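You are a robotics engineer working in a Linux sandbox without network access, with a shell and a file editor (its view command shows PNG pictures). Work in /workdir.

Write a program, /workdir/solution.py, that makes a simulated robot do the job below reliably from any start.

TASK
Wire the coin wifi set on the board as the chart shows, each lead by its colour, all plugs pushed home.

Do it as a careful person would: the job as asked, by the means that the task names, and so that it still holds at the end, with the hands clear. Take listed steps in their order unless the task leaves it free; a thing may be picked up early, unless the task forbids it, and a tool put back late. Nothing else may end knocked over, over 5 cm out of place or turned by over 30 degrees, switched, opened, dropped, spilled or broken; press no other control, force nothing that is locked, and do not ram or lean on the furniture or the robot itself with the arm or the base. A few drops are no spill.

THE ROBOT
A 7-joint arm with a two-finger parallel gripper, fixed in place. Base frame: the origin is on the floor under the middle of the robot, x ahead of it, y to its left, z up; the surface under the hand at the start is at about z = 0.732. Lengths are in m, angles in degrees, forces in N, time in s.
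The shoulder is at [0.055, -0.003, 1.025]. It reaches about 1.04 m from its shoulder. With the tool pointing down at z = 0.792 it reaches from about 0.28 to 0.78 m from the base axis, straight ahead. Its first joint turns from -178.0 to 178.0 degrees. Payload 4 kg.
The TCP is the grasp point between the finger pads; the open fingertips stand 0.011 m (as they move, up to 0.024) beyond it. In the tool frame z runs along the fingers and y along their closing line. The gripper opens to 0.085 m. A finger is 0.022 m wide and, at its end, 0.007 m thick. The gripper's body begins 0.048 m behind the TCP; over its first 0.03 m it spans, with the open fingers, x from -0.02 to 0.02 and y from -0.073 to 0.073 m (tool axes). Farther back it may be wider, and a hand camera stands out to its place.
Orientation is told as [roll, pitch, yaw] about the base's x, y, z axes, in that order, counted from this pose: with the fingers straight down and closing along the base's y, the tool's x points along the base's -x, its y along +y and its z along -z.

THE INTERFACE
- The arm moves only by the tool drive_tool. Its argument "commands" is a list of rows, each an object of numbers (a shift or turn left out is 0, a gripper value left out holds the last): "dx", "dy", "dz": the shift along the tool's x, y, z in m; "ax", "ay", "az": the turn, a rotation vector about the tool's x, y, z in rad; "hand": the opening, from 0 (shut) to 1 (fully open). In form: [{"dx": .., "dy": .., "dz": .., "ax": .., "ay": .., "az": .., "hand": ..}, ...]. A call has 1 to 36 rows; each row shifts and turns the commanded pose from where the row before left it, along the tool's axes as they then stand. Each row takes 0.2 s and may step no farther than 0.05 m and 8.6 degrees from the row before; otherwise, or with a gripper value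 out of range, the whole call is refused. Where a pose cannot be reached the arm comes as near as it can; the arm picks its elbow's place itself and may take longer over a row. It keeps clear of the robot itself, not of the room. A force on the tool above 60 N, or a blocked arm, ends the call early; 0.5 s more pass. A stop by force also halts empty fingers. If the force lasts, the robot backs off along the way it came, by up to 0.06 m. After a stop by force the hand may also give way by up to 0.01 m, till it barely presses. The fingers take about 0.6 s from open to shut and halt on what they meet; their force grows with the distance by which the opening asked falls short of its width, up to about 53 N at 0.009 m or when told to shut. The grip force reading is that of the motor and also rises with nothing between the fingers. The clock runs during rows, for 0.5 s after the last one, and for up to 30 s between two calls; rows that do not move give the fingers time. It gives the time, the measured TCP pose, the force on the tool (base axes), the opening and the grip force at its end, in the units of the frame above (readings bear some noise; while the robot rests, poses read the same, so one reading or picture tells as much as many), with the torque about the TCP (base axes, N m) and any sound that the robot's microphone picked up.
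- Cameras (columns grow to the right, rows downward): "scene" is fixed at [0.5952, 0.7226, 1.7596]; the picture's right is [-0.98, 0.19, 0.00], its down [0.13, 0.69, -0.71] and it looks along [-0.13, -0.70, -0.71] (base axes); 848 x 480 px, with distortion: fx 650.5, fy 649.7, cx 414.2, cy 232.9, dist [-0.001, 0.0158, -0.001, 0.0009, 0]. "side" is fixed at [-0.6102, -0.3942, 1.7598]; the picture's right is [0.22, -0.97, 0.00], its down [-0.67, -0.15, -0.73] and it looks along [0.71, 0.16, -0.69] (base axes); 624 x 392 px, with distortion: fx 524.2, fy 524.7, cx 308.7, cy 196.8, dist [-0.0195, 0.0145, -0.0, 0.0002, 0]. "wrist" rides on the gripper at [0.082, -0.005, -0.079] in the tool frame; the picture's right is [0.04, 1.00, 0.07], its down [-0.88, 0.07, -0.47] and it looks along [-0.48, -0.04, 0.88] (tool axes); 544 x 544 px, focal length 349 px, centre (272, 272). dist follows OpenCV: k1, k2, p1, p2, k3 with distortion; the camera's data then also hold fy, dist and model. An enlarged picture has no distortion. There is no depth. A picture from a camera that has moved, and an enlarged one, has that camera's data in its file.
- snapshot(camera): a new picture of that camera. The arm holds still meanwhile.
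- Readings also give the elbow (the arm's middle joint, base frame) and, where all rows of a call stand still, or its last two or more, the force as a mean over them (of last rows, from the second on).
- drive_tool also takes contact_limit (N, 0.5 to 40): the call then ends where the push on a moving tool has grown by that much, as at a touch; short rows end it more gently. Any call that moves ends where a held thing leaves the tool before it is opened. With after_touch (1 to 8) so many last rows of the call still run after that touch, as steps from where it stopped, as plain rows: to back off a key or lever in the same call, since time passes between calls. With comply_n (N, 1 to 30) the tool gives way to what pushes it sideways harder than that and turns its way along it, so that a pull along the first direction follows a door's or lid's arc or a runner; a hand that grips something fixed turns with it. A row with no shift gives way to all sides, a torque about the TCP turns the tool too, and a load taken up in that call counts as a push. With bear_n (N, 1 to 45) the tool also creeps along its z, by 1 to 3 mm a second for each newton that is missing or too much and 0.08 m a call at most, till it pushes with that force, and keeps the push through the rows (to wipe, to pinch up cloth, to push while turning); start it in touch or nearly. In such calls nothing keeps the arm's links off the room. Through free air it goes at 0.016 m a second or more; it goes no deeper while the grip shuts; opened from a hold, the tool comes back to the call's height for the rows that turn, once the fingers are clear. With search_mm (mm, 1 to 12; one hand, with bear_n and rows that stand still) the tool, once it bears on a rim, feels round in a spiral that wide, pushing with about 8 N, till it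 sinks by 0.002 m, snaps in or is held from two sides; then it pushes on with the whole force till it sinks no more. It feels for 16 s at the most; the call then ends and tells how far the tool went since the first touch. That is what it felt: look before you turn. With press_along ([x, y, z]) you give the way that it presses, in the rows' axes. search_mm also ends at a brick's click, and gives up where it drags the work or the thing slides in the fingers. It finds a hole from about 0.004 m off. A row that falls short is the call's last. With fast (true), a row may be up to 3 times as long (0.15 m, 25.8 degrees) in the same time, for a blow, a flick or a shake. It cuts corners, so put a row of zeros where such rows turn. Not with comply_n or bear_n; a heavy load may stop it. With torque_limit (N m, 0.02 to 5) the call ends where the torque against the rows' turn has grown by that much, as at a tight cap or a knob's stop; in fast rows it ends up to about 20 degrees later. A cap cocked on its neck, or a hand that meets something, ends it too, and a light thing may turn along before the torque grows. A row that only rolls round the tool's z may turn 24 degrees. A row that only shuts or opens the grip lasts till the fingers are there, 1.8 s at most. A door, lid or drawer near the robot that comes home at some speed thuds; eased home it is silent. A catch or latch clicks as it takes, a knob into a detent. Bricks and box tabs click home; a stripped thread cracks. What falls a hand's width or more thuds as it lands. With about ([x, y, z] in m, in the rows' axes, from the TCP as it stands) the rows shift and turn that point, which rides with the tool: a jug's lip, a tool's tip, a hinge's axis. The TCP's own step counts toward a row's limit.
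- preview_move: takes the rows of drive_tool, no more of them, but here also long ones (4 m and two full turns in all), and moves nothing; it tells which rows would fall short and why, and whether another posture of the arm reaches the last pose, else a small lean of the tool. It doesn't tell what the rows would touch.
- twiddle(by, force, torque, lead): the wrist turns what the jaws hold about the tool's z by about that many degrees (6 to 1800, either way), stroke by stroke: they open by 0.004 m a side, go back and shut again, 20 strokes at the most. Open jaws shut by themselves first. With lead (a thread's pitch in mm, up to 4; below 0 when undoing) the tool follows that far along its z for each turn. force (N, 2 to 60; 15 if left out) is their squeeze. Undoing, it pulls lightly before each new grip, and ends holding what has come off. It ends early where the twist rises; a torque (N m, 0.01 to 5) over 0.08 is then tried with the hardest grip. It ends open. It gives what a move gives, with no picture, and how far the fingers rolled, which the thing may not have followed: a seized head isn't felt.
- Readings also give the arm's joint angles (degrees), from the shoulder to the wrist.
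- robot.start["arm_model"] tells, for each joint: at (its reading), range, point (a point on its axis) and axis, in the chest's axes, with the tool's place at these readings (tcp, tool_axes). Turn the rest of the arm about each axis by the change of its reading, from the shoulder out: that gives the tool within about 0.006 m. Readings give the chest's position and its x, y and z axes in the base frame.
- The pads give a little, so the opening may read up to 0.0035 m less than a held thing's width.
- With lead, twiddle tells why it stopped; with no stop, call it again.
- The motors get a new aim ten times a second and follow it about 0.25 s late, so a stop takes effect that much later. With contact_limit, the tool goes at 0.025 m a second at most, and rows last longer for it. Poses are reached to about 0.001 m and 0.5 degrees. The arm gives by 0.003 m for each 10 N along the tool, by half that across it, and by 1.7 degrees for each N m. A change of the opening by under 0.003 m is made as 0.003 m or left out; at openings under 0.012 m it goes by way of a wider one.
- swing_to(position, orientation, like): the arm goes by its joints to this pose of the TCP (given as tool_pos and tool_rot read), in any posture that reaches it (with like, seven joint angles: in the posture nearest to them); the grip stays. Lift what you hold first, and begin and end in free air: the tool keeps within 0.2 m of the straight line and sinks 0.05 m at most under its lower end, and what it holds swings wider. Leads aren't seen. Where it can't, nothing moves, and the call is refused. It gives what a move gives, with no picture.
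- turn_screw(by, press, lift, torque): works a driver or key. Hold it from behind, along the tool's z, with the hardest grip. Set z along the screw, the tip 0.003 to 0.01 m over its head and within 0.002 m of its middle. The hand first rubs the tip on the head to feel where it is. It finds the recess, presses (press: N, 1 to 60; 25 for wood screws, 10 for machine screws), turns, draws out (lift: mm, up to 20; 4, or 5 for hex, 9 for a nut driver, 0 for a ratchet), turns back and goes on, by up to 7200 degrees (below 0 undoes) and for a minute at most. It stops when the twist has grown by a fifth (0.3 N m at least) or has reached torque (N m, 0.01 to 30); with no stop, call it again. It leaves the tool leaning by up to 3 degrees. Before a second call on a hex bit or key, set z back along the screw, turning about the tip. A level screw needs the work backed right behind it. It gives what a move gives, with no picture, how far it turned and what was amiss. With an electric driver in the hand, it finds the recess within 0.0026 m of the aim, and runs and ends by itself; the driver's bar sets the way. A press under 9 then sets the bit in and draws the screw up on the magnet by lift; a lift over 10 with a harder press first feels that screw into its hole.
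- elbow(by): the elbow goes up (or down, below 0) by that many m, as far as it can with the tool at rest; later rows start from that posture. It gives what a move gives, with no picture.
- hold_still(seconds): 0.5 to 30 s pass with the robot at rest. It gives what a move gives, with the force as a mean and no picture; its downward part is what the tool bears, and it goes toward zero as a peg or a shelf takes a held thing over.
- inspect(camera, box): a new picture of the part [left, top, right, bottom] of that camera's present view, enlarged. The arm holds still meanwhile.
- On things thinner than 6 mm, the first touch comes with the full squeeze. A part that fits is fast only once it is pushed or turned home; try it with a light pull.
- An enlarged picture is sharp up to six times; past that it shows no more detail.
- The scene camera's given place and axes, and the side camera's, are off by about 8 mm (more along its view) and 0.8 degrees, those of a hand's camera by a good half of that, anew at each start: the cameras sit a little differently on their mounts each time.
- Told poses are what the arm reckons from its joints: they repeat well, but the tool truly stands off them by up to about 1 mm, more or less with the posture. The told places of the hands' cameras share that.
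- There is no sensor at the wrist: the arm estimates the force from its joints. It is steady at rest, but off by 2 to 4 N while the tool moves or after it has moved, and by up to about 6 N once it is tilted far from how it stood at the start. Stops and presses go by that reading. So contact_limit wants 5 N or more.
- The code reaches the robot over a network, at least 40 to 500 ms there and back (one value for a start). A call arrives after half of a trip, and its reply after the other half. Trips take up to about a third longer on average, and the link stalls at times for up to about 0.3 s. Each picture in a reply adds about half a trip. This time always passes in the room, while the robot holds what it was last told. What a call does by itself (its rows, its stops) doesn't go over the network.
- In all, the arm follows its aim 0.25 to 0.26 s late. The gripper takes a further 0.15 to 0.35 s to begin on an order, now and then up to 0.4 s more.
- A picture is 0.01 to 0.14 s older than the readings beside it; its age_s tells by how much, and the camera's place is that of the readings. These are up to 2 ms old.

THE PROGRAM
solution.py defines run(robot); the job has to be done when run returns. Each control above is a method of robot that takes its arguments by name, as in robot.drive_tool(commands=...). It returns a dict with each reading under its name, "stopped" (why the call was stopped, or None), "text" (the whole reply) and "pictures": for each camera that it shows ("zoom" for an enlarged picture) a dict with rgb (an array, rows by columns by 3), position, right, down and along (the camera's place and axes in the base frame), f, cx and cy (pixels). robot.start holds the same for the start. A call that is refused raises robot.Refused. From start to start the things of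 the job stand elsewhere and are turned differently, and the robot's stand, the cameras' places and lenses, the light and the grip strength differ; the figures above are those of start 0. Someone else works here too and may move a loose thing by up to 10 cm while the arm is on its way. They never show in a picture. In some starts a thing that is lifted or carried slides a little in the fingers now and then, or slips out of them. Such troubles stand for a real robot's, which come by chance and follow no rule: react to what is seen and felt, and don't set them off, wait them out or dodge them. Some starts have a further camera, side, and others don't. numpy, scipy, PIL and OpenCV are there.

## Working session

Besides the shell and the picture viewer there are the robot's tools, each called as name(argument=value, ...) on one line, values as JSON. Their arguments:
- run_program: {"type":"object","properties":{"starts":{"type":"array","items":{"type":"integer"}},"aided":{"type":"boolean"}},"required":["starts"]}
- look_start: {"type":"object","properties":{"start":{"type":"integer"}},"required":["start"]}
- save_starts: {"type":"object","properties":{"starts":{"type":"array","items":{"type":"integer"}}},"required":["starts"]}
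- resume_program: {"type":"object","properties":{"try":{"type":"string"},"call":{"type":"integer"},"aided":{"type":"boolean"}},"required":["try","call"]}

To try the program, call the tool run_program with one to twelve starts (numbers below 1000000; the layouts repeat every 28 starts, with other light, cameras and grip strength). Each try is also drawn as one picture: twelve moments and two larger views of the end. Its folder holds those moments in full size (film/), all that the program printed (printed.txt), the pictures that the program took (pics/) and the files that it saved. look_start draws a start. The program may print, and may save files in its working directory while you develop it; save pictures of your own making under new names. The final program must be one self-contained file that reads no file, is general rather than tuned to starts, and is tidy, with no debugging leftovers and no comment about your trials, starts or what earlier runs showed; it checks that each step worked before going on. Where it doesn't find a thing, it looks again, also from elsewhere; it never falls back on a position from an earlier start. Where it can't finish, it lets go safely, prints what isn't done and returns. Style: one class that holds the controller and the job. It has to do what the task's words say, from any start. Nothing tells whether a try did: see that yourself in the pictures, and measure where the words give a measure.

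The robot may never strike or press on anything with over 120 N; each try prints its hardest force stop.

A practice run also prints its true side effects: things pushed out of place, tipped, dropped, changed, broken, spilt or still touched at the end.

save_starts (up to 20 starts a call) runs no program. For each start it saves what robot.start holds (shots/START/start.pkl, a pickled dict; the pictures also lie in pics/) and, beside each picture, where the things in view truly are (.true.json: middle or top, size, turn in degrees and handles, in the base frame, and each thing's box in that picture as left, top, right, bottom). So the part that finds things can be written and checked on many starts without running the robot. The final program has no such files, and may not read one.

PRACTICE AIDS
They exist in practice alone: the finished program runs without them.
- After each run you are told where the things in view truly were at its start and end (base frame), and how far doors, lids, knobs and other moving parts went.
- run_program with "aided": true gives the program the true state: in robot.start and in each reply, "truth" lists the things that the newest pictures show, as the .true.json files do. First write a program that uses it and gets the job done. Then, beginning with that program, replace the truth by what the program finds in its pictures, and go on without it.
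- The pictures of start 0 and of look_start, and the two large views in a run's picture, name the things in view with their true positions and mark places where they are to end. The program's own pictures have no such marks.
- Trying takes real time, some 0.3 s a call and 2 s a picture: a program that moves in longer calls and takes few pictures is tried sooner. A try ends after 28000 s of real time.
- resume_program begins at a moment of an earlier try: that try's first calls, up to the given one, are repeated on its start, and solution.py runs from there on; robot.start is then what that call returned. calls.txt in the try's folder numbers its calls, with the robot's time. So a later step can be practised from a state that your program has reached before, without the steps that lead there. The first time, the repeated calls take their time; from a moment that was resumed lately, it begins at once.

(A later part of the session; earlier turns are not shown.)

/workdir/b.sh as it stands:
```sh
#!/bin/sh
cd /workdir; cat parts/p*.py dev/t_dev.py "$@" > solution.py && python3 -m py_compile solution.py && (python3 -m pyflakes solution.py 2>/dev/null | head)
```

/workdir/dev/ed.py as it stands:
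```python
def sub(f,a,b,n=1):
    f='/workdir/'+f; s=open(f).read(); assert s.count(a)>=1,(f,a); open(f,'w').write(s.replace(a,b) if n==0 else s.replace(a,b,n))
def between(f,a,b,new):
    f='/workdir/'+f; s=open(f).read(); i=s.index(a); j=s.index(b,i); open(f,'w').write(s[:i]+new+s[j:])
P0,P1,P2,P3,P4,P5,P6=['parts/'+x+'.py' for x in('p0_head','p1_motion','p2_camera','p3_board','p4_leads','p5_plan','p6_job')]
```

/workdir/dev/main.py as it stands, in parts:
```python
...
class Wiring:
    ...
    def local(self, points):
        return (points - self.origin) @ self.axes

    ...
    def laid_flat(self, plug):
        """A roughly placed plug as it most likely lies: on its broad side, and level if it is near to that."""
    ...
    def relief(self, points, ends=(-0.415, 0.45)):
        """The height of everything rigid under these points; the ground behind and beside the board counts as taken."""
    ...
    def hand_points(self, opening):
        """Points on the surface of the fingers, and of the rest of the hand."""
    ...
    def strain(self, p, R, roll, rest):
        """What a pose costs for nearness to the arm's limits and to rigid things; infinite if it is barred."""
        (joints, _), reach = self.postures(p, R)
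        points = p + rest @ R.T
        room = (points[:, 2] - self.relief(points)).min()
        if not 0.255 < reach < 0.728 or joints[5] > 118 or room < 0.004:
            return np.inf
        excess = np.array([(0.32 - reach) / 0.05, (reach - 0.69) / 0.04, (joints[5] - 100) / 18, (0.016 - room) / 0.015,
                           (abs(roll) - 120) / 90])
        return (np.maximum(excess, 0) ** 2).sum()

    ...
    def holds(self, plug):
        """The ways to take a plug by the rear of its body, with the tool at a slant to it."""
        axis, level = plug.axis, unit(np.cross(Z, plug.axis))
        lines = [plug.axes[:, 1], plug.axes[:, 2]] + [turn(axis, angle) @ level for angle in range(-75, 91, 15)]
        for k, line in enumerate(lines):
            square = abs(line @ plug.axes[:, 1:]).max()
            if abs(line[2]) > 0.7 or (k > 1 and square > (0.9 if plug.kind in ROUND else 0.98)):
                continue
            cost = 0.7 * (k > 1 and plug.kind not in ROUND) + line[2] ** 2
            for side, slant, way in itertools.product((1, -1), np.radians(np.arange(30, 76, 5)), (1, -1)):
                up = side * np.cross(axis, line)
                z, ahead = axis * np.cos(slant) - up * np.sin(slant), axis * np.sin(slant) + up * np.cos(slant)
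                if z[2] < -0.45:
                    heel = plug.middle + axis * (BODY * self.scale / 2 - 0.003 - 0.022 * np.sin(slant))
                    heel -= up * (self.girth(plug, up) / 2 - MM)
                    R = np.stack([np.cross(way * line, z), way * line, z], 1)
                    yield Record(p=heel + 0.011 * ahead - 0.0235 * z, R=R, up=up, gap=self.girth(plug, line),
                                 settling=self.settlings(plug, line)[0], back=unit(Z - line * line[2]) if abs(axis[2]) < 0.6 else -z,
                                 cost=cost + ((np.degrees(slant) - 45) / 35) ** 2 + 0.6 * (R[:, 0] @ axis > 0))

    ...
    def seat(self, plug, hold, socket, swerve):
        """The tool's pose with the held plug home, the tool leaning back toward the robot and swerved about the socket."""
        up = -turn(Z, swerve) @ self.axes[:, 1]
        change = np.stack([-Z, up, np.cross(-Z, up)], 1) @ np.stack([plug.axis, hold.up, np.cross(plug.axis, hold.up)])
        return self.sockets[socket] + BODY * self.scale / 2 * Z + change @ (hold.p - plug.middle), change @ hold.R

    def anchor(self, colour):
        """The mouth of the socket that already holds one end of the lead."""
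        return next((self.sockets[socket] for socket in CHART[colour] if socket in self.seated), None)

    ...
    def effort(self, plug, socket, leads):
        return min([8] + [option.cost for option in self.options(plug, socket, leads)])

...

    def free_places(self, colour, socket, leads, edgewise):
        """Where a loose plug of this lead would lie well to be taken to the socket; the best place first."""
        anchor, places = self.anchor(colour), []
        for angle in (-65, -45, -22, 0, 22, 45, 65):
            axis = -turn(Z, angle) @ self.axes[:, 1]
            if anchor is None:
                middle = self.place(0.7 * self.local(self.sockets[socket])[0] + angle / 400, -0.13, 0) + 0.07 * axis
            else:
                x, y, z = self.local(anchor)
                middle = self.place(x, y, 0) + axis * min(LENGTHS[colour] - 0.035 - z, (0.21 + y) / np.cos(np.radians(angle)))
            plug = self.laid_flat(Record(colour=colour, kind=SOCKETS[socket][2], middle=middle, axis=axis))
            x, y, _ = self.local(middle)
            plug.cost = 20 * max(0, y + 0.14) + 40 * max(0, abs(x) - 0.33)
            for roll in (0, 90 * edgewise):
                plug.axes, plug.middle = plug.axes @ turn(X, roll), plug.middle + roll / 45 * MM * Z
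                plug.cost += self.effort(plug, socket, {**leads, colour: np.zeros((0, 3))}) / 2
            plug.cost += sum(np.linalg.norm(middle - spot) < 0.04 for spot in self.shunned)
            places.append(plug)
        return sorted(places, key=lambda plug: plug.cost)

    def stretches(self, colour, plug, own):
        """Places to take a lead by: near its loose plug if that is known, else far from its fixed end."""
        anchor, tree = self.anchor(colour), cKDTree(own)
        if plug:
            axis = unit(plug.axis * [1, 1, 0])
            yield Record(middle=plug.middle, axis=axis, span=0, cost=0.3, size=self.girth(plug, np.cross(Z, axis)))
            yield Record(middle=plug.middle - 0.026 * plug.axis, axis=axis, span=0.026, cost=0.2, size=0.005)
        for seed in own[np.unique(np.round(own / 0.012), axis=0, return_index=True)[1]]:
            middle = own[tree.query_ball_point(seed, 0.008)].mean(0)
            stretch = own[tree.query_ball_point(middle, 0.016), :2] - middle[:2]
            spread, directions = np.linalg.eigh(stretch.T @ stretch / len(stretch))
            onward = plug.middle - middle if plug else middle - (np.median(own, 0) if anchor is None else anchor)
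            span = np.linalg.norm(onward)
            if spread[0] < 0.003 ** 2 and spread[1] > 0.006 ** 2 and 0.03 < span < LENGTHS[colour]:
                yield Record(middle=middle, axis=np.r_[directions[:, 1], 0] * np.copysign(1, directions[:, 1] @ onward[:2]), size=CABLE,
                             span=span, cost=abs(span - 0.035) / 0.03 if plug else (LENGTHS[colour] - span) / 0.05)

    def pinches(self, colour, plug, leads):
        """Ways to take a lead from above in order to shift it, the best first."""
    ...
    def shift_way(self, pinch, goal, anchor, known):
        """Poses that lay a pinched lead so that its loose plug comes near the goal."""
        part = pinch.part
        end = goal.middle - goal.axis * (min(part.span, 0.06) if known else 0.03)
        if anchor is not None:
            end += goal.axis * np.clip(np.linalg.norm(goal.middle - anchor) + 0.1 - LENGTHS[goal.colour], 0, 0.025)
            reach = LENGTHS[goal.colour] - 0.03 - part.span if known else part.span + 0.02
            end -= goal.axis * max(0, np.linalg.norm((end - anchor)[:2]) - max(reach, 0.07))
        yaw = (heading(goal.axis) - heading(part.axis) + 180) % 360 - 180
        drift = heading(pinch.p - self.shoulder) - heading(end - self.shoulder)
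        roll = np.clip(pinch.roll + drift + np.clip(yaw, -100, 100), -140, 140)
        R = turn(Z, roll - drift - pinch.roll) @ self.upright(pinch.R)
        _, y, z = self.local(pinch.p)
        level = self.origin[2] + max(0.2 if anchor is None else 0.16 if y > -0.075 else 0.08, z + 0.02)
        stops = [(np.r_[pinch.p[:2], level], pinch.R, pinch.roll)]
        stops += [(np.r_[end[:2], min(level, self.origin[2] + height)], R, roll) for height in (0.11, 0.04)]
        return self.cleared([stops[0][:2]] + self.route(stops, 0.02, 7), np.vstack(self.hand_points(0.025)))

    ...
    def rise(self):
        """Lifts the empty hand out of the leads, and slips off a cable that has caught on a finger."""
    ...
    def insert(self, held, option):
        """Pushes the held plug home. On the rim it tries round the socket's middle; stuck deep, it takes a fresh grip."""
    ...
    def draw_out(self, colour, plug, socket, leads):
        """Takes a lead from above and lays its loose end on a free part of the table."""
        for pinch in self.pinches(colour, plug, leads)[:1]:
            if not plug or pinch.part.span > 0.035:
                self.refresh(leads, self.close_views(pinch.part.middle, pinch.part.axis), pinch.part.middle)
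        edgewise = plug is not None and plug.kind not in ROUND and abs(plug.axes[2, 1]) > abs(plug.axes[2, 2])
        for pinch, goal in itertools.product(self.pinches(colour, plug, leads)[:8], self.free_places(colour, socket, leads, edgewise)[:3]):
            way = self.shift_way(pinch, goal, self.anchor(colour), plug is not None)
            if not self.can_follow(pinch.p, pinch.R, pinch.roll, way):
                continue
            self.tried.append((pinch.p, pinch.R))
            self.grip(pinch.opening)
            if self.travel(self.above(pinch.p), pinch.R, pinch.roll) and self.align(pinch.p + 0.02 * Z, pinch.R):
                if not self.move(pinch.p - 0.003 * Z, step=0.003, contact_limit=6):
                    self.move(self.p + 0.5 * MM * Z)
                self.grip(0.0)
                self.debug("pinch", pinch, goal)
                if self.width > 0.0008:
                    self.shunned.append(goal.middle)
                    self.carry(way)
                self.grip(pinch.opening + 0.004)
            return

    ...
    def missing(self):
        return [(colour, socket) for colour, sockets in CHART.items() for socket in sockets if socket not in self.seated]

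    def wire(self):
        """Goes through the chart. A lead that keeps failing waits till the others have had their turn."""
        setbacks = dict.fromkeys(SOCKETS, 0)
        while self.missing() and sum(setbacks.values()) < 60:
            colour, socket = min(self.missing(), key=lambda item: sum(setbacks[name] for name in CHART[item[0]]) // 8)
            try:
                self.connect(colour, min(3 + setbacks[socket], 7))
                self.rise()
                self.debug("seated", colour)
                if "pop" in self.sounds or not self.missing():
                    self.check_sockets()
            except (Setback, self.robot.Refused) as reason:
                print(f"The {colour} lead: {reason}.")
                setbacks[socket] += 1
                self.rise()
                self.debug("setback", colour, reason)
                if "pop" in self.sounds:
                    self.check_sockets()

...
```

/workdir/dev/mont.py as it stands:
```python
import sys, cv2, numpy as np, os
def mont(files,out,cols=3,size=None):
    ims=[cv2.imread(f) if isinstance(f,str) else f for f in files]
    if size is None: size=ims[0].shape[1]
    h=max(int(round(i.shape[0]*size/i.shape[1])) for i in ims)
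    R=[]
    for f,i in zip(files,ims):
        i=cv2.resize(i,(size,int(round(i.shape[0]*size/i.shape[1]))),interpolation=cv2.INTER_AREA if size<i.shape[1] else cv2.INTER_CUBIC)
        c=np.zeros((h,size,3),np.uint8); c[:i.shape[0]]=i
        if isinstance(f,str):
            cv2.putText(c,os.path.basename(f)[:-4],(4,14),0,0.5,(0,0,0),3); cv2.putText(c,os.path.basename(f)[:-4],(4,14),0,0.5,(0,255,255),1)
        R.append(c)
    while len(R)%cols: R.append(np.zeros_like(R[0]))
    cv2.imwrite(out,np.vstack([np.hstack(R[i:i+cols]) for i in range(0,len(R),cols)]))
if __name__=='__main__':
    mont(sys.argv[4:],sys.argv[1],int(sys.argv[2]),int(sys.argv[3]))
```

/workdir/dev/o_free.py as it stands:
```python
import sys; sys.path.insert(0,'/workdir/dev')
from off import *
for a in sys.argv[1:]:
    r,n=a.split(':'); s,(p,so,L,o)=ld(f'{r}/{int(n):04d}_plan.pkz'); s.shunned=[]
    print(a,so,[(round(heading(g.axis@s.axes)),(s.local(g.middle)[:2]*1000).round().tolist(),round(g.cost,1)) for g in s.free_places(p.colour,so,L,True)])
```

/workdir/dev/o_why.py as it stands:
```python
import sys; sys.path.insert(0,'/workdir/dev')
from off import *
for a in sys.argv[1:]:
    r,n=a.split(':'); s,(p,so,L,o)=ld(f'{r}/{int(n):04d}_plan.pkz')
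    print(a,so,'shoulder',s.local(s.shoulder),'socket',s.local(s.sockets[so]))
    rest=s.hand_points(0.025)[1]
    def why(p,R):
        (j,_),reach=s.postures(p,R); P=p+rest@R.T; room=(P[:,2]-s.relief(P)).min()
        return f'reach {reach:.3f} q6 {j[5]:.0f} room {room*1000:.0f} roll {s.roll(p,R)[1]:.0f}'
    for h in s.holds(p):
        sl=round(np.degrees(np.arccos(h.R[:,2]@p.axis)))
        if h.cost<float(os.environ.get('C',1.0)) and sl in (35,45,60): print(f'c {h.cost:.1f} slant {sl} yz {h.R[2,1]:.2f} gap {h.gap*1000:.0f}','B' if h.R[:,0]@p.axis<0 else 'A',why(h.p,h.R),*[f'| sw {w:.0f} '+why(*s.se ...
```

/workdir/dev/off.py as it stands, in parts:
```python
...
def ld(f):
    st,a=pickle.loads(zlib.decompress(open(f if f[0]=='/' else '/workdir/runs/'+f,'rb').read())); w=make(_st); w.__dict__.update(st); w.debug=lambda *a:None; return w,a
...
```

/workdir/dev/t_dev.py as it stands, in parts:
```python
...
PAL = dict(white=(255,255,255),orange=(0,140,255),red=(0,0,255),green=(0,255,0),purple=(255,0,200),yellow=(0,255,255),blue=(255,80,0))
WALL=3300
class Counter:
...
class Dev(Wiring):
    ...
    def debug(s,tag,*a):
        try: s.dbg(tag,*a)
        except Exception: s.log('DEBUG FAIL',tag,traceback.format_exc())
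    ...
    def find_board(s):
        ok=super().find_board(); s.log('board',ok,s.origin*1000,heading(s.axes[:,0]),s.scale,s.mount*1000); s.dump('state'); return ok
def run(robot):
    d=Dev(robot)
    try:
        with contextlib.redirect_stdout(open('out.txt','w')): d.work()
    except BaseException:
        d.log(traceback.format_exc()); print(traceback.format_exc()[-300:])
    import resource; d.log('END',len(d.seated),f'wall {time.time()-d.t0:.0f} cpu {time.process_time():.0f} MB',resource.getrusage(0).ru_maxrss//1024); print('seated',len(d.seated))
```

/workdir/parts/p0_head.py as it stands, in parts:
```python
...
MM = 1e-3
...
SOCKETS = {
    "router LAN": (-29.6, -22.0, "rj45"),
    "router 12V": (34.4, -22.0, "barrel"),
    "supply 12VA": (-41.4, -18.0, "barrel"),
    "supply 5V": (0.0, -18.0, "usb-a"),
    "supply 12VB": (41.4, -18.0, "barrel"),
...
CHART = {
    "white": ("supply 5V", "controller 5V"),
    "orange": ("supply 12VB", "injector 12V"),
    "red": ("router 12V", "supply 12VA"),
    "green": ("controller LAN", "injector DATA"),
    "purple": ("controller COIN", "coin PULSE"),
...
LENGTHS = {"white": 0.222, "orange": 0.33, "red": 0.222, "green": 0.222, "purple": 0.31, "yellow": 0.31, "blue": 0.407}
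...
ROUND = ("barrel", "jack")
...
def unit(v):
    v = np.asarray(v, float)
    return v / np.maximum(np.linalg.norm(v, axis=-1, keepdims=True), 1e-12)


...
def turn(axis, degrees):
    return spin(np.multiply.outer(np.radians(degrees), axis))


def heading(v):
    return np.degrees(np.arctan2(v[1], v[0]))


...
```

```bash
cd /workdir && cat > dev/o_sec.py <<'E'
import sys,glob; sys.path.insert(0,'/workdir/dev')
from off import *
for f in sorted(glob.glob('/workdir/runs/'+sys.argv[1]+'/*_plan.pkz')):
    s,(p,so,L,o)=ld(f); a=s.anchor(p.colour)
    if a is None or p.colour not in sys.argv[2:]: continue
    d=(p.middle-a)@s.axes
    print(f.split('start')[1][:-9],p.colour[:2],so[:3]+so[-3:],f'd {np.linalg.norm(d[:2])*1000:.0f} az {heading(d)+90:.0f} z {s.local(p.middle)[2]*1000:.0f} bias {(heading(p.axis@s.axes)-heading(d)+180)%360-180:.0f} pitch {np.degrees(np.arcsin(p.axis[2])):.0f} roll {np.degrees(np.arctan(p.axes[2,1]/p.axes[2,2])):.0f}','-' if o is None else f"{o.cost:.1f} sl {np.degrees(np.arccos(o.hold.R[:,2]@p.axis)):.0f}{'B' if o.hold.R[:,0]@p.axis<0 else 'A'} sw {o.swerve:.0f}")
E
python3 dev/o_sec.py '010*' green white; python3 - <<'E'
import sys; sys.path.insert(0,'/workdir/dev')
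from off import *
s,(p,so,L,o)=ld('010_start0/0613_plan.pkz'); rest=s.hand_points(0.025)[1]
for h in s.holds(p):
    sl=round(np.degrees(np.arccos(h.R[:,2]@p.axis)))
    if h.cost<.69 and sl in(40,45) and h.R[:,0]@p.axis>0:
        for P,R in ((h.p,h.R),s.seat(p,h,so,-90)):
            Q=P+rest@R.T; r=Q[:,2]-s.relief(Q); k=r.argmin(); print(sl,r[k].round(3),rest[k],s.local(Q[k]))
E
```

```text
0/0191 wh con 5V d 172 az 53 z 9 bias -24 pitch -28 roll 4 0.8 sl 55B sw 0
0/0542 gr injATA d 144 az 57 z 8 bias -30 pitch -9 roll 89 -
0/0577 gr injATA d 132 az -26 z 8 bias -25 pitch -1 roll 86 -
0/0613 gr injATA d 145 az -2 z 7 bias -22 pitch 0 roll -90 -
0/0658 gr injATA d 152 az 18 z 6 bias -18 pitch 0 roll -90 -
0/0691 gr injATA d 142 az -23 z 8 bias -20 pitch -0 roll 88 -
0/0724 gr injATA d 147 az -2 z 7 bias -20 pitch 0 roll -90 -
0/0760 gr injATA d 156 az 19 z 7 bias -16 pitch 0 roll -90 -
0/0796 gr injATA d 136 az -45 z 10 bias -15 pitch -0 roll 60 3.7 sl 55A sw 60
0/1319 gr injATA d 107 az -45 z 9 bias -74 pitch -7 roll -82 2.0 sl 45B sw -90
1/0145 wh con 5V d 185 az 69 z 19 bias -14 pitch -29 roll -12 -
1/0189 wh con 5V d 146 az 20 z 8 bias -30 pitch -20 roll -4 0.3 sl 55B sw 0
1/1671 gr injATA d 127 az 59 z 18 bias -29 pitch -29 roll 62 1.1 sl 45B sw 47
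1/1709 gr injATA d 126 az 58 z 19 bias -28 pitch -34 roll 81 1.7 sl 45B sw 36
1/1738 gr injATA d 126 az 58 z 19 bias -28 pitch -34 roll 81 2.3 sl 45B sw 90
12/0227 wh sup 5V d 169 az -49 z 18 bias 61 pitch -51 roll 7 0.0 sl 45B sw 0
12/1748 gr injATA d 138 az 62 z 15 bias -24 pitch -26 roll -89 1.3 sl 50B sw 90
15/0428 wh con 5V d 148 az -40 z 7 bias 73 pitch -0 roll -81 -
15/0462 wh con 5V d 144 az -23 z 7 bias 65 pitch -1 roll -77 2.1 sl 65B sw 90
15/0937 gr injATA d 108 az 61 z 21 bias -69 pitch -42 roll -39 0.7 sl 65B sw 0
15/0966 gr injATA d 108 az 61 z 20 bias -69 pitch -42 roll -39 1.5 sl 45B sw -24
15/1004 gr injATA d 109 az 61 z 20 bias -68 pitch -41 roll -24 1.4 sl 60B sw 0
17/0145 wh con 5V d 169 az 59 z 9 bias -25 pitch -30 roll 7 0.8 sl 50B sw 0
17/0535 gr injATA d 142 az 57 z 12 bias -34 pitch -24 roll 1 0.1 sl 45B sw 0
20/0467 wh con 5V d 166 az 59 z 15 bias -25 pitch -44 roll -46 2.1 sl 45B sw -31
20/0504 wh con 5V d 166 az 59 z 15 bias -26 pitch -45 roll -44 2.2 sl 60B sw -29
4/0352 wh sup 5V d 166 az -57 z 17 bias 85 pitch -54 roll 24 0.1 sl 45B sw 0
4/0756 gr injATA d 134 az 67 z 17 bias -42 pitch -39 roll -19 0.5 sl 60B sw 0
5/0172 wh con 5V d 185 az 58 z 9 bias -13 pitch -28 roll 6 0.3 sl 55B sw 0
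5/0773 gr injATA d 125 az 71 z 21 bias -26 pitch -45 roll -54 2.2 sl 45B sw -90
40 -0.011 [-0.044  0.044 -0.119] [ 0.009 -0.034  0.066]
40 0.014 [ 0.112 -0.023 -0.075] [-0.05  -0.055  0.054]
45 0.0 [-0.044  0.044 -0.119] [ 0.007 -0.038  0.077]
45 0.002 [ 0.112 -0.023 -0.075] [-0.049 -0.055  0.041]
```

```bash
cd /workdir && python3 - <<'E'
import sys; sys.path.insert(0,'dev')
from ed import *
between(P4,'        boxes += [((-20, 20), (-70, 70)','        return np.array(boxes) * MM','''        boxes += [((-20, 20), (-70, 70), (-78, -48)), ((-20, 20), (-60, 60), (-100, -78)), ((68, 112), (-23, 13), (-115, -75)),
                  ((-60, -33), (-20, 20), (-135, -85)), ((40, 80), (-46, 46), (-175, -125))]
        boxes += [((-x, x), (-y, y), (-310, -78)) for x, y in ((44, 17), (33, 33), (17, 44))]
''')
E
python3 dev/o_free.py 010_start0:542 010_start0:658; cat dev/o_plan.py
```

```text
010_start0:542 injector DATA [(-68, [55.0, -168.0], np.float64(4.8)), (-90, [-0.0, -178.0], np.float64(5.0)), (-112, [-55.0, -168.0], np.float64(5.0)), (-45, [104.0, -135.0], np.float64(5.6)), (-135, [-104.0, -135.0], np.float64(6.3)), (-155, [-133.0, -94.0], np.float64(8.9)), (-25, [133.0, -94.0], np.float64(8.9))]
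010_start0:658 injector DATA [(-68, [55.0, -168.0], np.float64(4.8)), (-90, [-0.0, -178.0], np.float64(5.0)), (-112, [-55.0, -168.0], np.float64(5.2)), (-45, [104.0, -135.0], np.float64(5.4)), (-135, [-104.0, -135.0], np.float64(6.4)), (-155, [-133.0, -94.0], np.float64(8.9)), (-25, [133.0, -94.0], np.float64(8.9))]
from off import *
def fake(w):
    def r(poses):
        P=np.array([p for p,_ in poses]); R=np.array([R for _,R in poses]); (j,_),d=w.postures(P,R); w.nprev+=1
        return d.min()>0.25 and d.max()<0.733 and j[:,5].max()<120
    w.reachable=r; w.nprev=0
C=[];T=[]
for run in sys.argv[1:]:
  for f in files(run,'plan'):
    w,(p,so,L,o)=ld(f); w.tried=[]; w.shunned=[]; fake(w); t=time.time(); O=w.options(p,so,L); q=w.choose(O,L); t=time.time()-t
    C.append(q.cost if q else 9); T.append(t)
    if q and (q.cost<2.5 or q.hold.clutter>2) and w.nprev==1: continue
    print(run[4:],os.path.basename(f)[:4],p.colour,(w.local(p.middle)*1000).round(),so,len(O),'prev',w.nprev,q and f"{q.cost:.1f} h{q.hold.cost:.1f} c{q.hold.clutter:.1f} r{q.rolls[0]:.0f},{q.rolls[1]:.0f} {'B' if q.hold.R[:,0]@p.axis<0 else 'A'} sw{q.swerve:.0f} n{len(q.route)}",f'b{w.burden(p,L):.1f}')
    if (not q or q.cost>3) and p.kind not in ROUND and abs(p.axes[2,1])>abs(p.axes[2,2]):
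        t=time.time(); g=w.free_places(p.colour,so,L,p.kind not in ROUND and abs(p.axes[2,1])>abs(p.axes[2,2]))[0]; P=w.pinches(p.colour,p,L); print('   goal',(w.local(g.middle)*1000).round(),round(g.cost,1),len(P),P and f"{P[0].cost:.1f} {P[0].part.span:.3f} {w.reachable(w.shift_way(P[0],g,w.anchor(p.colour),True))}",round(time.time()-t,1))
print(len(C),np.percentile(C,[25,50,75,90]),np.mean(T))
```

```bash
cd /workdir && sed -i 's/w.choose(O,L)/w.choose(O)/' dev/o_plan.py; sed -i 's/sl in (35,45,60)/sl in (35,40,45,50,55,65)/' dev/o_why.py; C=0.95 python3 dev/o_why.py 010_start0:613 | grep "yz -\?0.00"|cut -c1-175
```

```text
c 0.7 slant 35 yz -0.00 gap 12 A reach 0.654 q6 104 room -18 roll 156 | sw -90 reach 0.545 q6 58 room 26 roll 99 | sw 90 reach 0.611 q6 74 room 2 roll -78
c 0.1 slant 35 yz 0.00 gap 12 B reach 0.654 q6 104 room -66 roll -24 | sw -90 reach 0.545 q6 58 room 31 roll -81 | sw 90 reach 0.611 q6 74 room 2 roll 102
c 0.6 slant 40 yz -0.00 gap 12 A reach 0.635 q6 97 room 3 roll 156 | sw -90 reach 0.549 q6 61 room 14 roll 99 | sw 90 reach 0.622 q6 79 room -8 roll -78
c 0.0 slant 40 yz 0.00 gap 12 B reach 0.635 q6 97 room -54 roll -24 | sw -90 reach 0.549 q6 61 room 23 roll -81 | sw 90 reach 0.622 q6 79 room 1 roll 102
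c 0.6 slant 45 yz -0.00 gap 12 A reach 0.615 q6 90 room 14 roll 156 | sw -90 reach 0.554 q6 65 room 2 roll 99 | sw 90 reach 0.632 q6 83 room -20 roll -78
c 0.0 slant 45 yz 0.00 gap 12 B reach 0.615 q6 90 room -42 roll -24 | sw -90 reach 0.554 q6 65 room 15 roll -81 | sw 90 reach 0.632 q6 83 room -1 roll 102
c 0.6 slant 50 yz -0.00 gap 12 A reach 0.594 q6 83 room 22 roll 156 | sw -90 reach 0.559 q6 69 room -10 roll 98 | sw 90 reach 0.643 q6 88 room -32 roll -78
c 0.0 slant 50 yz 0.00 gap 12 B reach 0.594 q6 83 room -29 roll -24 | sw -90 reach 0.559 q6 69 room 6 roll -82 | sw 90 reach 0.643 q6 88 room 14 roll 102
c 0.7 slant 55 yz -0.00 gap 12 A reach 0.572 q6 76 room 24 roll 156 | sw -90 reach 0.566 q6 73 room -23 roll 98 | sw 90 reach 0.654 q6 92 room -44 roll -78
c 0.1 slant 55 yz 0.00 gap 12 B reach 0.572 q6 76 room -17 roll -24 | sw -90 reach 0.566 q6 73 room -2 roll -82 | sw 90 reach 0.654 q6 92 room 4 roll 102
c 0.9 slant 65 yz -0.00 gap 12 A reach 0.525 q6 62 room 29 roll 155 | sw -90 reach 0.581 q6 81 room -46 roll 98 | sw 90 reach 0.675 q6 101 room -68 roll -78
c 0.3 slant 65 yz 0.00 gap 12 B reach 0.525 q6 62 room 7 roll -25 | sw -90 reach 0.581 q6 81 room -21 roll -82 | sw 90 reach 0.675 q6 101 room -17 roll 102
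```

```bash
cd /workdir && python3 - <<'E'
import sys; sys.path.insert(0,'dev')
from ed import *
sub(P5,'np.arange(30, 76, 5)','np.arange(30, 76, 3)')
sub(P5,'or room < 0.004:','or room < 0.001:')
sub(P5,'''(0.016 - room) / 0.015,
                           (abs(roll) - 120) / 90])''','''(0.016 - room) / 0.015,
                           (0.006 - room) / 0.004, (abs(roll) - 120) / 90])''')
E
python3 dev/o_free.py 010_start0:542 010_start0:658; cd dev; python3 o_plan.py 010_start{0,1,4,5,12,15,17,20} | cut -c1-150
```

```text
010_start0:542 injector DATA [(-68, [55.0, -168.0], np.float64(4.8)), (-90, [-0.0, -178.0], np.float64(4.9)), (-112, [-55.0, -168.0], np.float64(4.9)), (-45, [104.0, -135.0], np.float64(5.5)), (-135, [-104.0, -135.0], np.float64(6.0)), (-155, [-133.0, -94.0], np.float64(8.9)), (-25, [133.0, -94.0], np.float64(8.9))]
010_start0:658 injector DATA [(-68, [55.0, -168.0], np.float64(4.8)), (-90, [-0.0, -178.0], np.float64(4.9)), (-112, [-55.0, -168.0], np.float64(5.2)), (-45, [104.0, -135.0], np.float64(5.4)), (-135, [-104.0, -135.0], np.float64(6.1)), (-155, [-133.0, -94.0], np.float64(8.9)), (-25, [133.0, -94.0], np.float64(8.9))]
start0 0577 green [ -57. -151.    8.] injector DATA 3 prev 1 3.1 h0.6 c0.2 r125,99 A sw-90 n27 b1.2
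   goal [  55. -168.    8.] 4.8 204 0.4 0.000 True 3.0
start0 0613 green [  -6. -177.    7.] injector DATA 2 prev 1 3.6 h0.6 c0.4 r156,99 A sw-90 n27 b0.0
   goal [  55. -168.    8.] 4.8 256 0.1 0.037 True 3.1
start0 0658 green [  47. -177.    6.] injector DATA 2 prev 1 7.4 h0.6 c0.4 r186,99 A sw-90 n29 b0.0
   goal [  55. -168.    8.] 4.8 273 0.2 0.030 True 3.1
start0 0691 green [ -54. -163.    8.] injector DATA 3 prev 1 3.2 h0.6 c0.4 r133,99 A sw-90 n27 b0.0
   goal [  55. -168.    8.] 4.8 224 0.3 0.026 True 3.1
start0 0724 green [  -4. -178.    7.] injector DATA 2 prev 1 3.6 h0.6 c0.4 r158,99 A sw-90 n27 b0.0
   goal [  55. -168.    8.] 4.8 254 0.1 0.033 True 3.0
start0 0760 green [  51. -179.    7.] injector DATA 4 prev 1 4.2 h0.6 c0.5 r190,99 A sw-90 n29 b0.0
   goal [  55. -168.    8.] 4.8 260 0.2 0.026 True 3.1
start0 1209 blue [-198. -120.    8.] router LAN 0 prev 0 None b0.0
   goal [-220. -210.    8.] 4.0 154 0.2 0.039 True 5.6
start5 0416 red [-284.  -79.    5.] supply 12VA 0 prev 0 None b0.0
start5 0512 red [ -73. -181.    5.] supply 12VA 0 prev 0 None b0.1
start5 0521 red [-283.  -79.    5.] supply 12VA 0 prev 0 None b0.0
start5 1159 blue [-156. -148.    9.] router LAN 0 prev 0 None b0.0
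   goal [-219. -210.    8.] 4.0 174 0.2 0.031 True 5.5
start15 0087 white [ 288. -107.    4.] controller 5V 0 prev 0 None b0.9
start15 0096 white [ 32. -86.   5.] supply 5V 0 prev 0 None b1.7
start15 0132 white [-56. -90.   8.] supply 5V 0 prev 0 None b0.0
   goal [ 127. -160.    6.] 0.7 14 1.0 0.046 True 2.7
start15 0260 white [ 121. -168.    9.] supply 5V 23 prev 1 3.5 h0.7 c1.5 r70,71 B sw90 n40 b1.6
   goal [ 127. -160.    6.] 0.8 280 0.7 0.040 True 3.0
start15 0317 white [ -93. -118.    9.] controller 5V 12 prev 1 3.6 h0.8 c1.5 r-40,81 B sw90 n43 b1.7
   goal [-247. -160.    6.] 1.0 121 1.0 0.000 True 3.0
start15 0428 white [-236. -132.    7.] controller 5V 1 prev 2 None b0.7
   goal [-192. -143.    6.] 4.9 182 0.4 0.000 True 2.6
start15 1657 yellow [ 193. -150.    7.] injector OUT 25 prev 1 2.6 h0.7 c1.3 r-77,-174 A sw0 n66 b1.2
start15 1717 yellow [ 251. -137.   10.] aerial LAN 3 prev 1 2.8 h0.1 c0.2 r-17,-68 B sw-90 n29 b0.0
start15 1761 yellow [ 249. -136.   10.] aerial LAN 0 prev 0 None b0.0
   goal [ -22. -198.    8.] 1.1 146 0.0 0.034 True 3.8
start17 0898 blue [-160. -122.    9.] router LAN 0 prev 0 None b0.0
   goal [-219. -210.    8.] 4.0 130 0.3 0.032 True 5.7
start17 0940 blue [-165. -127.    8.] router LAN 0 prev 0 None b0.0
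   goal [-219. -210.    8.] 4.0 175 0.3 0.034 True 6.0
start20 0106 white [ 32. -84.   4.] supply 5V 0 prev 0 None b0.3
start20 0242 white [ 208. -202.    7.] controller 5V 3 prev 7 6.3 h1.2 c1.7 r43,-31 B sw-30 n43 b0.0
start20 0298 white [ 204. -203.    7.] controller 5V 1 prev 1 4.6 h1.2 c1.6 r40,-35 B sw-33 n43 b0.0
   goal [ 207. -160.    6.] 1.5 218 0.2 0.026 True 3.7
start20 0340 white [ 201. -204.    6.] controller 5V 0 prev 0 None b0.0
   goal [ 207. -160.    6.] 1.7 196 0.2 0.026 True 3.6
start20 0349 white [ 36. -81.   7.] supply 5V 0 prev 0 None b0.0
165 [0.249 0.697 2.111 6.649] 0.5031098914868903
```

```bash
cd /workdir && python3 - <<'E'
import sys; sys.path.insert(0,'dev')
from ed import *
between(P5,'    def free_places(','    def stretches(','''    def free_places(self, colour, socket, leads, plug):
        """Where the lead's loose plug would lie well to be taken to the socket; the best place first."""
        anchor, length, places, bend = self.anchor(colour), LENGTHS[colour], [], 0
        if plug and anchor is not None:
            bend = np.clip((heading(plug.axis) - heading(plug.middle - anchor) + 180) % 360 - 180, -35, 35)
        for angle, yaw in itertools.product((-65, -45, -22, 0, 22, 45, 65), (0,) if anchor is None else (-70, -35, 0, 35, 70)):
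            way = -turn(Z, angle) @ self.axes[:, 1]
            if anchor is None:
                middle = self.place(0.7 * self.local(self.sockets[socket])[0] + angle / 400, -0.13, 0) + 0.07 * way
            else:
                x, y, z = self.local(anchor)
                middle = self.place(x, y, 0) + way * min(length - 0.03 - z - (yaw / 400) ** 2, (0.21 + y) / np.cos(np.radians(angle)))
            place = self.laid_flat(Record(colour=colour, kind=SOCKETS[socket][2], middle=middle, axis=turn(Z, yaw) @ way))
            if plug and plug.kind not in ROUND and abs(plug.axes[2, 1]) > abs(plug.axes[2, 2]):
                place.axes, place.middle = place.axes @ turn(X, 90), place.middle + 2 * MM * Z
            x, y, _ = self.local(middle)
            place.cost = 20 * max(0, y + 0.14) + 40 * max(0, abs(x) - 0.33) + ((yaw - bend) / (250 * length)) ** 2
            place.cost += sum(np.linalg.norm(middle - spot) < 0.04 for spot in self.shunned)
            places.append(place)
        weighed = []
        for place in sorted(places, key=lambda place: place.cost):
            if sum(other.cost < place.cost + 0.5 for other in weighed) < 3:
                place.cost += self.effort(place, socket, {**leads, colour: np.zeros((0, 3))})
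                weighed.append(place)
        return sorted(weighed, key=lambda place: place.cost)

''')
between(P5,'        if anchor is not None:\n            end += goal.axis','        yaw = (heading(goal.axis)','''        if anchor is not None:
            reach = LENGTHS[goal.colour] - 0.03 - part.span if known else part.span + 0.02
            end += unit((end - anchor) * [1, 1, 0]) * min(0.015, max(reach, 0.07) - np.linalg.norm((end - anchor)[:2]))
''')
sub(P5,'for height in (0.11, 0.04)]','for height in (0.11, 0.033)]')
between(P6,'        edgewise = plug is not None','            way = self.shift_way','''        for pinch, goal in itertools.product(self.pinches(colour, plug, leads)[:8], self.free_places(colour, socket, leads, plug)[:3]):
''')
sub('dev/o_free.py','L,True)]','L,p)[:3]]')
sub('dev/o_plan.py','L,p.kind not in ROUND and abs(p.axes[2,1])>abs(p.axes[2,2]))[0]','L,p)[0]')
E
time python3 dev/o_free.py 010_start0:542 010_start0:658 010_start0:1209 010_start17:898 010_start5:1159 010_start15:428 010_start15:1761 010_start1:145 | sed 's/np.float64//g'
```

```text
010_start0:542 injector DATA [(-160, [-0.0, -153.0], (1.9)), (178, [-45.0, -144.0], (2.0)), (-147, [-54.0, -165.0], (2.0))]
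010_start0:658 injector DATA [(-33, [54.0, -165.0], (2.0)), (-10, [102.0, -134.0], (2.2)), (178, [-45.0, -144.0], (2.4))]
010_start0:1209 router LAN [(-100, [-220.0, -210.0], (8.0)), (-77, [-113.0, -210.0], (8.0)), (-55, [-41.0, -210.0], (8.0))]
010_start17:898 router LAN [(-100, [-219.0, -210.0], (8.0)), (-77, [-112.0, -210.0], (8.0)), (-55, [-39.0, -210.0], (8.0))]
010_start5:1159 router LAN [(-100, [-219.0, -210.0], (8.0)), (-77, [-113.0, -210.0], (8.0)), (-55, [-40.0, -210.0], (8.0))]
010_start15:428 controller 5V [(2, [-101.0, -119.0], (1.7)), (-33, [-92.0, -141.0], (2.1)), (-20, [-142.0, -127.0], (2.1))]
010_start15:1761 aerial LAN [(-147, [73.0, -210.0], (1.9)), (-170, [-20.0, -196.0], (1.9)), (-160, [145.0, -210.0], (2.1))]
010_start1:145 controller 5V [(-170, [-236.0, -112.0], (2.2)), (-10, [-49.0, -112.0], (2.3)), (155, [-219.0, -95.0], (2.3))]
real	1m2.759s
user	1m2.066s
sys	0m0.085s
```

```bash
cd /workdir && sed -i 's/sl in (35,40,45,50,55,65)/sl in (30,36,45,54)/' dev/o_why.py; C=0.95 python3 dev/o_why.py 010_start0:1209 010_start5:1159| cut -c1-175; ./lg 010_start17 885 1010 150 | grep -v "survey\|SETB"
```

```text
010_start0:1209 router LAN shoulder [ 0.003 -0.568  0.293] socket [-0.315 -0.022  0.041]
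c 0.8 slant 30 yz 0.01 gap 12 A reach 0.737 q6 133 room -41 roll -139 | sw -90 reach 0.733 q6 108 room -31 roll 59 | sw 90 reach 0.567 q6 47 room -1 roll -119
c 0.2 slant 30 yz -0.01 gap 12 B reach 0.737 q6 133 room -72 roll 41 | sw -90 reach 0.733 q6 108 room 4 roll -121 | sw 90 reach 0.567 q6 47 room 24 roll 61
c 0.7 slant 36 yz 0.01 gap 12 A reach 0.717 q6 117 room -33 roll -139 | sw -90 reach 0.751 q6 116 room -45 roll 59 | sw 90 reach 0.559 q6 48 room -15 roll -119
c 0.1 slant 36 yz -0.01 gap 12 B reach 0.717 q6 117 room -57 roll 41 | sw -90 reach 0.751 q6 116 room -7 roll -121 | sw 90 reach 0.559 q6 48 room 19 roll 61
c 0.6 slant 45 yz 0.01 gap 12 A reach 0.685 q6 102 room -11 roll -139 | sw -90 reach 0.778 q6 120 room -67 roll 58 | sw 90 reach 0.552 q6 53 room -35 roll -119
c 0.0 slant 45 yz -0.01 gap 12 B reach 0.685 q6 102 room -43 roll 41 | sw -90 reach 0.778 q6 120 room -24 roll -122 | sw 90 reach 0.552 q6 53 room -2 roll 61
c 0.7 slant 54 yz 0.01 gap 12 A reach 0.650 q6 88 room -0 roll -139 | sw -90 reach 0.803 q6 124 room -89 roll 58 | sw 90 reach 0.550 q6 59 room -56 roll -119
c 0.1 slant 54 yz -0.01 gap 12 B reach 0.650 q6 88 room -21 roll 41 | sw -90 reach 0.803 q6 124 room -41 roll -122 | sw 90 reach 0.550 q6 59 room -19 roll 61
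c 0.9 slant 45 yz -0.50 gap 18 B reach 0.751 q6 135 room -60 roll 54 | sw -90 reach 0.776 q6 120 room -24 roll -121 | sw 90 reach 0.552 q6 53 room 10 roll 61
c 0.8 slant 36 yz -0.26 gap 15 B reach 0.742 q6 134 room -53 roll 49 | sw -90 reach 0.750 q6 116 room -7 roll -121 | sw 90 reach 0.560 q6 48 room 19 roll 61
c 0.8 slant 45 yz -0.26 gap 15 B reach 0.716 q6 115 room -38 roll 47 | sw -90 reach 0.777 q6 120 room -24 roll -121 | sw 90 reach 0.552 q6 53 room -2 roll 61
c 0.8 slant 54 yz -0.26 gap 15 B reach 0.687 q6 101 room -26 roll 46 | sw -90 reach 0.802 q6 124 room -41 roll -122 | sw 90 reach 0.550 q6 59 room -19 roll 61
c 0.8 slant 36 yz 0.26 gap 16 B reach 0.696 q6 108 room -62 roll 33 | sw -90 reach 0.750 q6 116 room -7 roll -121 | sw 90 reach 0.560 q6 48 room 19 roll 61
c 0.8 slant 45 yz 0.26 gap 16 B reach 0.658 q6 93 room -40 roll 34 | sw -90 reach 0.777 q6 120 room -24 roll -121 | sw 90 reach 0.552 q6 53 room -2 roll 61
c 0.8 slant 54 yz 0.26 gap 16 B reach 0.617 q6 80 room 2 roll 36 | sw -90 reach 0.802 q6 124 room -41 roll -122 | sw 90 reach 0.550 q6 59 room -19 roll 61
c 0.9 slant 45 yz 0.50 gap 18 B reach 0.640 q6 90 room -37 roll 27 | sw -90 reach 0.776 q6 120 room -24 roll -121 | sw 90 reach 0.552 q6 53 room 10 roll 61
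010_start5:1159 router LAN shoulder [-0.043 -0.679  0.291] socket [-0.314 -0.022  0.042]
c 0.8 slant 30 yz 0.00 gap 12 A reach 0.775 q6 131 room -18 roll -145 | sw -90 reach 0.793 q6 109 room -30 roll 66 | sw 90 reach 0.667 q6 64 room -1 roll -111
c 0.2 slant 30 yz -0.00 gap 12 B reach 0.775 q6 131 room -60 roll 35 | sw -90 reach 0.793 q6 109 room 4 roll -114 | sw 90 reach 0.667 q6 64 room 24 roll 69
c 0.7 slant 36 yz 0.00 gap 12 A reach 0.753 q6 128 room -2 roll -145 | sw -90 reach 0.809 q6 112 room -45 roll 66 | sw 90 reach 0.662 q6 65 room -14 roll -111
c 0.1 slant 36 yz -0.00 gap 12 B reach 0.753 q6 128 room -45 roll 35 | sw -90 reach 0.809 q6 112 room -6 roll -114 | sw 90 reach 0.662 q6 65 room 19 roll 69
c 0.6 slant 45 yz 0.00 gap 12 A reach 0.718 q6 108 room 26 roll -145 | sw -90 reach 0.831 q6 115 room -67 roll 66 | sw 90 reach 0.659 q6 67 room -35 roll -111
c 0.0 slant 45 yz -0.00 gap 12 B reach 0.718 q6 108 room -22 roll 35 | sw -90 reach 0.831 q6 115 room -23 roll -114 | sw 90 reach 0.659 q6 67 room -1 roll 69
c 0.7 slant 54 yz 0.00 gap 12 A reach 0.680 q6 91 room 31 roll -145 | sw -90 reach 0.852 q6 119 room -89 roll 66 | sw 90 reach 0.659 q6 71 room -55 roll -111
c 0.1 slant 54 yz -0.00 gap 12 B reach 0.680 q6 91 room -0 roll 35 | sw -90 reach 0.852 q6 119 room -41 roll -114 | sw 90 reach 0.659 q6 71 room -19 roll 69
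c 0.9 slant 45 yz -0.50 gap 18 B reach 0.782 q6 132 room -47 roll 50 | sw -90 reach 0.830 q6 115 room -23 roll -114 | sw 90 reach 0.659 q6 67 room -1 roll 69
c 0.9 slant 30 yz -0.26 gap 15 B reach 0.795 q6 135 room -55 roll 45 | sw -90 reach 0.793 q6 109 room 4 roll -113 | sw 90 reach 0.667 q6 64 room 24 roll 69
c 0.8 slant 36 yz -0.26 gap 15 B reach 0.777 q6 131 room -48 roll 44 | sw -90 reach 0.808 q6 112 room -6 roll -114 | sw 90 reach 0.663 q6 64 room 19 roll 69
c 0.8 slant 45 yz -0.26 gap 15 B reach 0.748 q6 126 room -34 roll 42 | sw -90 reach 0.830 q6 115 room -23 roll -114 | sw 90 reach 0.659 q6 67 room -1 roll 69
c 0.8 slant 54 yz -0.26 gap 15 B reach 0.716 q6 106 room -30 roll 41 | sw -90 reach 0.852 q6 119 room -41 roll -114 | sw 90 reach 0.659 q6 70 room -19 roll 69
c 0.9 slant 30 yz 0.26 gap 15 B reach 0.759 q6 129 room -84 roll 25 | sw -90 reach 0.792 q6 109 room 4 roll -113 | sw 90 reach 0.667 q6 64 room 24 roll 69
c 0.8 slant 36 yz 0.26 gap 15 B reach 0.735 q6 122 room -78 roll 26 | sw -90 reach 0.808 q6 112 room -6 roll -114 | sw 90 reach 0.663 q6 64 room 19 roll 69
c 0.8 slant 45 yz 0.26 gap 15 B reach 0.694 q6 98 room -20 roll 28 | sw -90 reach 0.830 q6 115 room -23 roll -114 | sw 90 reach 0.659 q6 67 room -1 roll 69
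c 0.8 slant 54 yz 0.26 gap 15 B reach 0.652 q6 82 room 2 roll 29 | sw -90 reach 0.852 q6 119 room -41 roll -114 | sw 90 reach 0.659 q6 70 room -19 roll 69
c 0.9 slant 45 yz 0.50 gap 18 B reach 0.680 q6 94 room -25 roll 20 | sw -90 reach 0.830 q6 115 room -23 roll -114 | sw 90 reach 0.659 q6 67 room -1 roll 69
898 measure blue rj45 [-159.8 -121.5 8.7] yaw -39 pitch -9 roll 81 fit 0.80 TRUE err [-0.1 0.5 -0.1] yaw 89.5 tilt 0.3 (81)
898 plan router LAN 0 NONE best 9.0
908 pinch cost 0.3 w 0.0 [-184.1 -101.5 15.1] span 0.032 goal [-219 -210 7.7] -135 4.1
940 measure blue rj45 [-164.8 -126.6 8.5] yaw -48 pitch -7 roll 83 fit 0.85 TRUE err [-0.2 0.3 0.3] yaw 89.8 tilt 0.1 (83)
940 plan router LAN 0 NONE best 9.0
951 pinch cost 0.3 w 11.2 [-164.8 -126.6 8.5] span 0 goal [-219 -210 7.7] -135 4.1
985 measure blue rj45 [-209.2 -203.7 5.3] yaw -90 pitch -0 roll 2 fit 0.80 TRUE err [0 0.8 -0.6] yaw 0.1 tilt -0.1 (90)
986 plan router LAN 9 cost 0.49 slant 65 clutter 0.2 open 23 room 0.1 rolls [-22.1 -25.7] swerve 0 n 26 cam B yz 0.03
994 pre 0.94 [0.1 -0.4 0 ]
1001 grip w 14.0 gap 14.2 dp [-0 0.4 0.1] [0.4 0.2 1.5]
1005 hand 0.59 w 14.0 [0 0.7 0.1] [-0 -0.5 0 ] TRUE err [-0.1 1.2 0.8] yaw -7.0 tilt -0.6 (1) [70 61 34 126 -36 -46 -28.] [2 1.3 2.6]
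```

```bash
cd /workdir && python3 - <<'E'
import sys; sys.path.insert(0,'dev')
from ed import *
sub(P5,'''            if plug and plug.kind not in ROUND and abs(plug.axes[2, 1]) > abs(plug.axes[2, 2]):
                place.axes, place.middle = place.axes @ turn(X, 90), place.middle + 2 * MM * Z
''','')
sub(P5,'''            place.cost += sum(np.linalg.norm(middle - spot) < 0.04 for spot in self.shunned)
''','''            place.cost += sum(np.linalg.norm(middle - spot) < 0.04 for spot in self.shunned) + edgewise * abs(angle) / 100
''')
sub(P5,'''        anchor, length, places, bend = self.anchor(colour), LENGTHS[colour], [], 0
''','''        anchor, length, places, bend = self.anchor(colour), LENGTHS[colour], [], 0
        edgewise = bool(plug and plug.kind not in ROUND and abs(plug.axes[2, 1]) > abs(plug.axes[2, 2]))
''')
sub(P5,'''        weighed = []
        for place in sorted(places, key=lambda place: place.cost):
            if sum(other.cost < place.cost + 0.5 for other in weighed) < 3:
                place.cost += self.effort(place, socket, {**leads, colour: np.zeros((0, 3))})
''','''        weighed, others = [], {**leads, colour: np.zeros((0, 3))}
        for place in sorted(places, key=lambda place: place.cost)[:24]:
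            if sum(other.cost < place.cost + 0.5 for other in weighed) < 3:
                place.cost += self.effort(place, socket, others) / (1 + edgewise)
                if edgewise:
                    place.axes, place.middle = place.axes @ turn(X, 90), place.middle + 2 * MM * Z
                    place.cost += self.effort(place, socket, others) / 2
''')
# safe ending
between(P6,'    def wire(self):','def run(robot)','''    def attempt(self, step, *arguments):
        """Runs a step; tells whether it went through, and prints why not."""
        try:
            step(*arguments)
        except (Setback, self.robot.Refused) as reason:
            print(f"Setback: {reason}.")
            self.why = reason  # debug
            return False
        return True

    def wire(self):
        """Goes through the chart. A lead that keeps failing waits till the others have had their turn."""
        setbacks = dict.fromkeys(SOCKETS, 0)
        while self.missing() and sum(setbacks.values()) < 60:
            colour, socket = min(self.missing(), key=lambda item: sum(setbacks[name] for name in CHART[item[0]]) // 8)
            done = self.attempt(self.connect, colour, min(3 + setbacks[socket], 7))
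            setbacks[socket] += not done
            self.rise()
            self.debug(*(("seated", colour) if done else ("setback", colour, self.why)))
            if "pop" in self.sounds or not self.missing():
                any(self.attempt(self.check_sockets) for _ in range(2))

    def work(self):
        if not self.find_board():
            print("Not done: the board was not found.")
            return
        self.wire()
        for colour, socket in self.missing():
            print(f"Not done: the {colour} lead is not in {socket}.")


''')
sub('dev/t_dev.py','WALL=3300','WALL=3600')
E
python3 dev/o_free.py 010_start0:542 010_start0:1209 010_start15:428 010_start15:1761 | sed 's/np.float64//g'; ./b.sh; cat parts/p3_board.py | sed -n 120,184p
```

```text
010_start0:542 injector DATA [(-160, [-0.0, -153.0], (1.4)), (-147, [-54.0, -165.0], (1.7)), (178, [-45.0, -144.0], (1.7))]
010_start0:1209 router LAN [(-55, [-41.0, -210.0], (4.0)), (-20, [-41.0, -210.0], (4.2)), (-90, [-41.0, -210.0], (4.3))]
010_start15:428 controller 5V [(2, [-101.0, -119.0], (1.7)), (-20, [-142.0, -127.0], (2.0)), (-33, [-92.0, -141.0], (2.1))]
010_start15:1761 aerial LAN [(-160, [145.0, -210.0], (1.2)), (-147, [73.0, -210.0], (1.2)), (-125, [145.0, -210.0], (1.3))]
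        """Places the board and every socket from the enlarged pictures of each device."""
        tops = {name: self.top_level(name, views) for name, views in close.items()}
        owners = [socket.split()[0] for socket in SOCKETS]
        middles = np.array([[DEVICES[name][0], 0, 0] for name in owners]) * MM
        offsets = np.array([[x, y, 0] for x, y, _ in SOCKETS.values()]) * MM

        def layout(change):
            """The sockets for a board that is shifted along x and y, turned and sized."""
            local = middles + change[..., None, 3:] * offsets
            local = local + change[..., None, 2:3] * np.cross(Z, local) + change[..., None, :3] * [1, 1, 0]
            return self.origin * [1, 1, 0] + local @ self.axes.T + np.outer([tops[name] for name in owners], Z)

        self.scale, steps = 0.975, np.arange(-0.015, 0.0151, 0.00125)
        rough = layout(np.array([0, 0, 0, self.scale]))
        maps = [self.bezel_map(point, close[name], 0.024, 0.6 * MM) for point, name in zip(rough, owners)]
        shifts, peaks = np.array(list(itertools.product(steps, steps, 2 * steps))), []
        for size in np.arange(0.93, 1.04, 0.02):
            changes = np.c_[shifts, np.full(len(shifts), size)]
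            pixels = (layout(changes) - rough) @ self.axes[:, :2] / (0.6 * MM) + 40
            score = sum(self.sample(image, pixels[:, k])[0] for k, image in enumerate(maps))
            peaks.append((score.max(), changes[score.argmax()].tolist()))
        best = np.array(max(peaks)[1])
        self.scale = best[3]
        found = np.array([self.fit_bezel(point, close[name], 2 * MM)[0] for point, name in zip(layout(best), owners)])
        best = least_squares(lambda q: (layout(q) - found).ravel() / MM, best, loss="soft_l1", f_scale=0.3).x
        agree = np.linalg.norm(found - layout(best), axis=1) < MM
        self.sockets = dict(zip(SOCKETS, np.where(agree[:, None], found, layout(best))))
        table = np.median([tops[name] - DEVICES[name][3] * MM * best[3] for name in DEVICES])
        self.origin, self.axes, self.scale = np.r_[self.place(*best[:3])[:2], table], self.axes @ spin(best[2] * Z), best[3]
        return agree.sum() >= 10

    def lettering(self, name, views):
        """The points of a device's top that bear pale print."""
        (x0, x1), (y0, y1), (_, top) = self.board_boxes()[list(DEVICES).index(name)]
        grid = np.array([self.place(x, y, top) for x in np.arange(x0, x1, MM) for y in np.arange(y0, y1, MM)])
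        level = np.median([self.sample(view.rgb, self.project(view, grid))[0].min(-1) for view in views], 0)
        return grid[level > np.median(level) + 25]

    def find_board(self):
        """Finds the board, calibrates the wrist camera on it and measures the sockets."""
        views = [self.view(picture) for picture in self.robot.start["pictures"].values()]
        self.drive([dict(hand=0.3)])
        for bearing in (None, -25, 15, -65):
            if bearing is None and self.spot_board(views):
                target = self.origin
            else:
                target = turn(Z, bearing or 0) @ [0.65, 0, TABLE_HEIGHT]
            self.look(target, target * [0.8, 0.8, 1] + 0.58 * Z)
            views.append(self.picture())
            if not self.spot_board(views):
                continue
            self.mount, wide, close = np.zeros(6), [], {name: [] for name in DEVICES}
            for k, pair in enumerate(zip(list(DEVICES)[::2], list(DEVICES)[1::2])):
                x = np.mean([DEVICES[name][0] for name in pair]) * MM
                for side, back in ((-1, 0.03), (0, 0.14), (1, 0.03)):
                    self.look(self.place(x, 0, 0.045), self.place(x + 0.11 * side, -back, 0.33), 30 * side * (-1) ** k)
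                    wide.append(self.picture())
                    for name in pair:
                        close[name].append(self.picture(self.place(DEVICES[name][0] * MM, 0, 0.045), 0.17))
            self.fit_mount(wide + sum(close.values(), []))
            if self.spot_board(wide) and self.fit_board(close):
                self.labels = np.vstack([self.lettering(name, close[name]) for name in ("supply", "controller", "injector")])
                return True
            views = wide[1::3]
        return False
```

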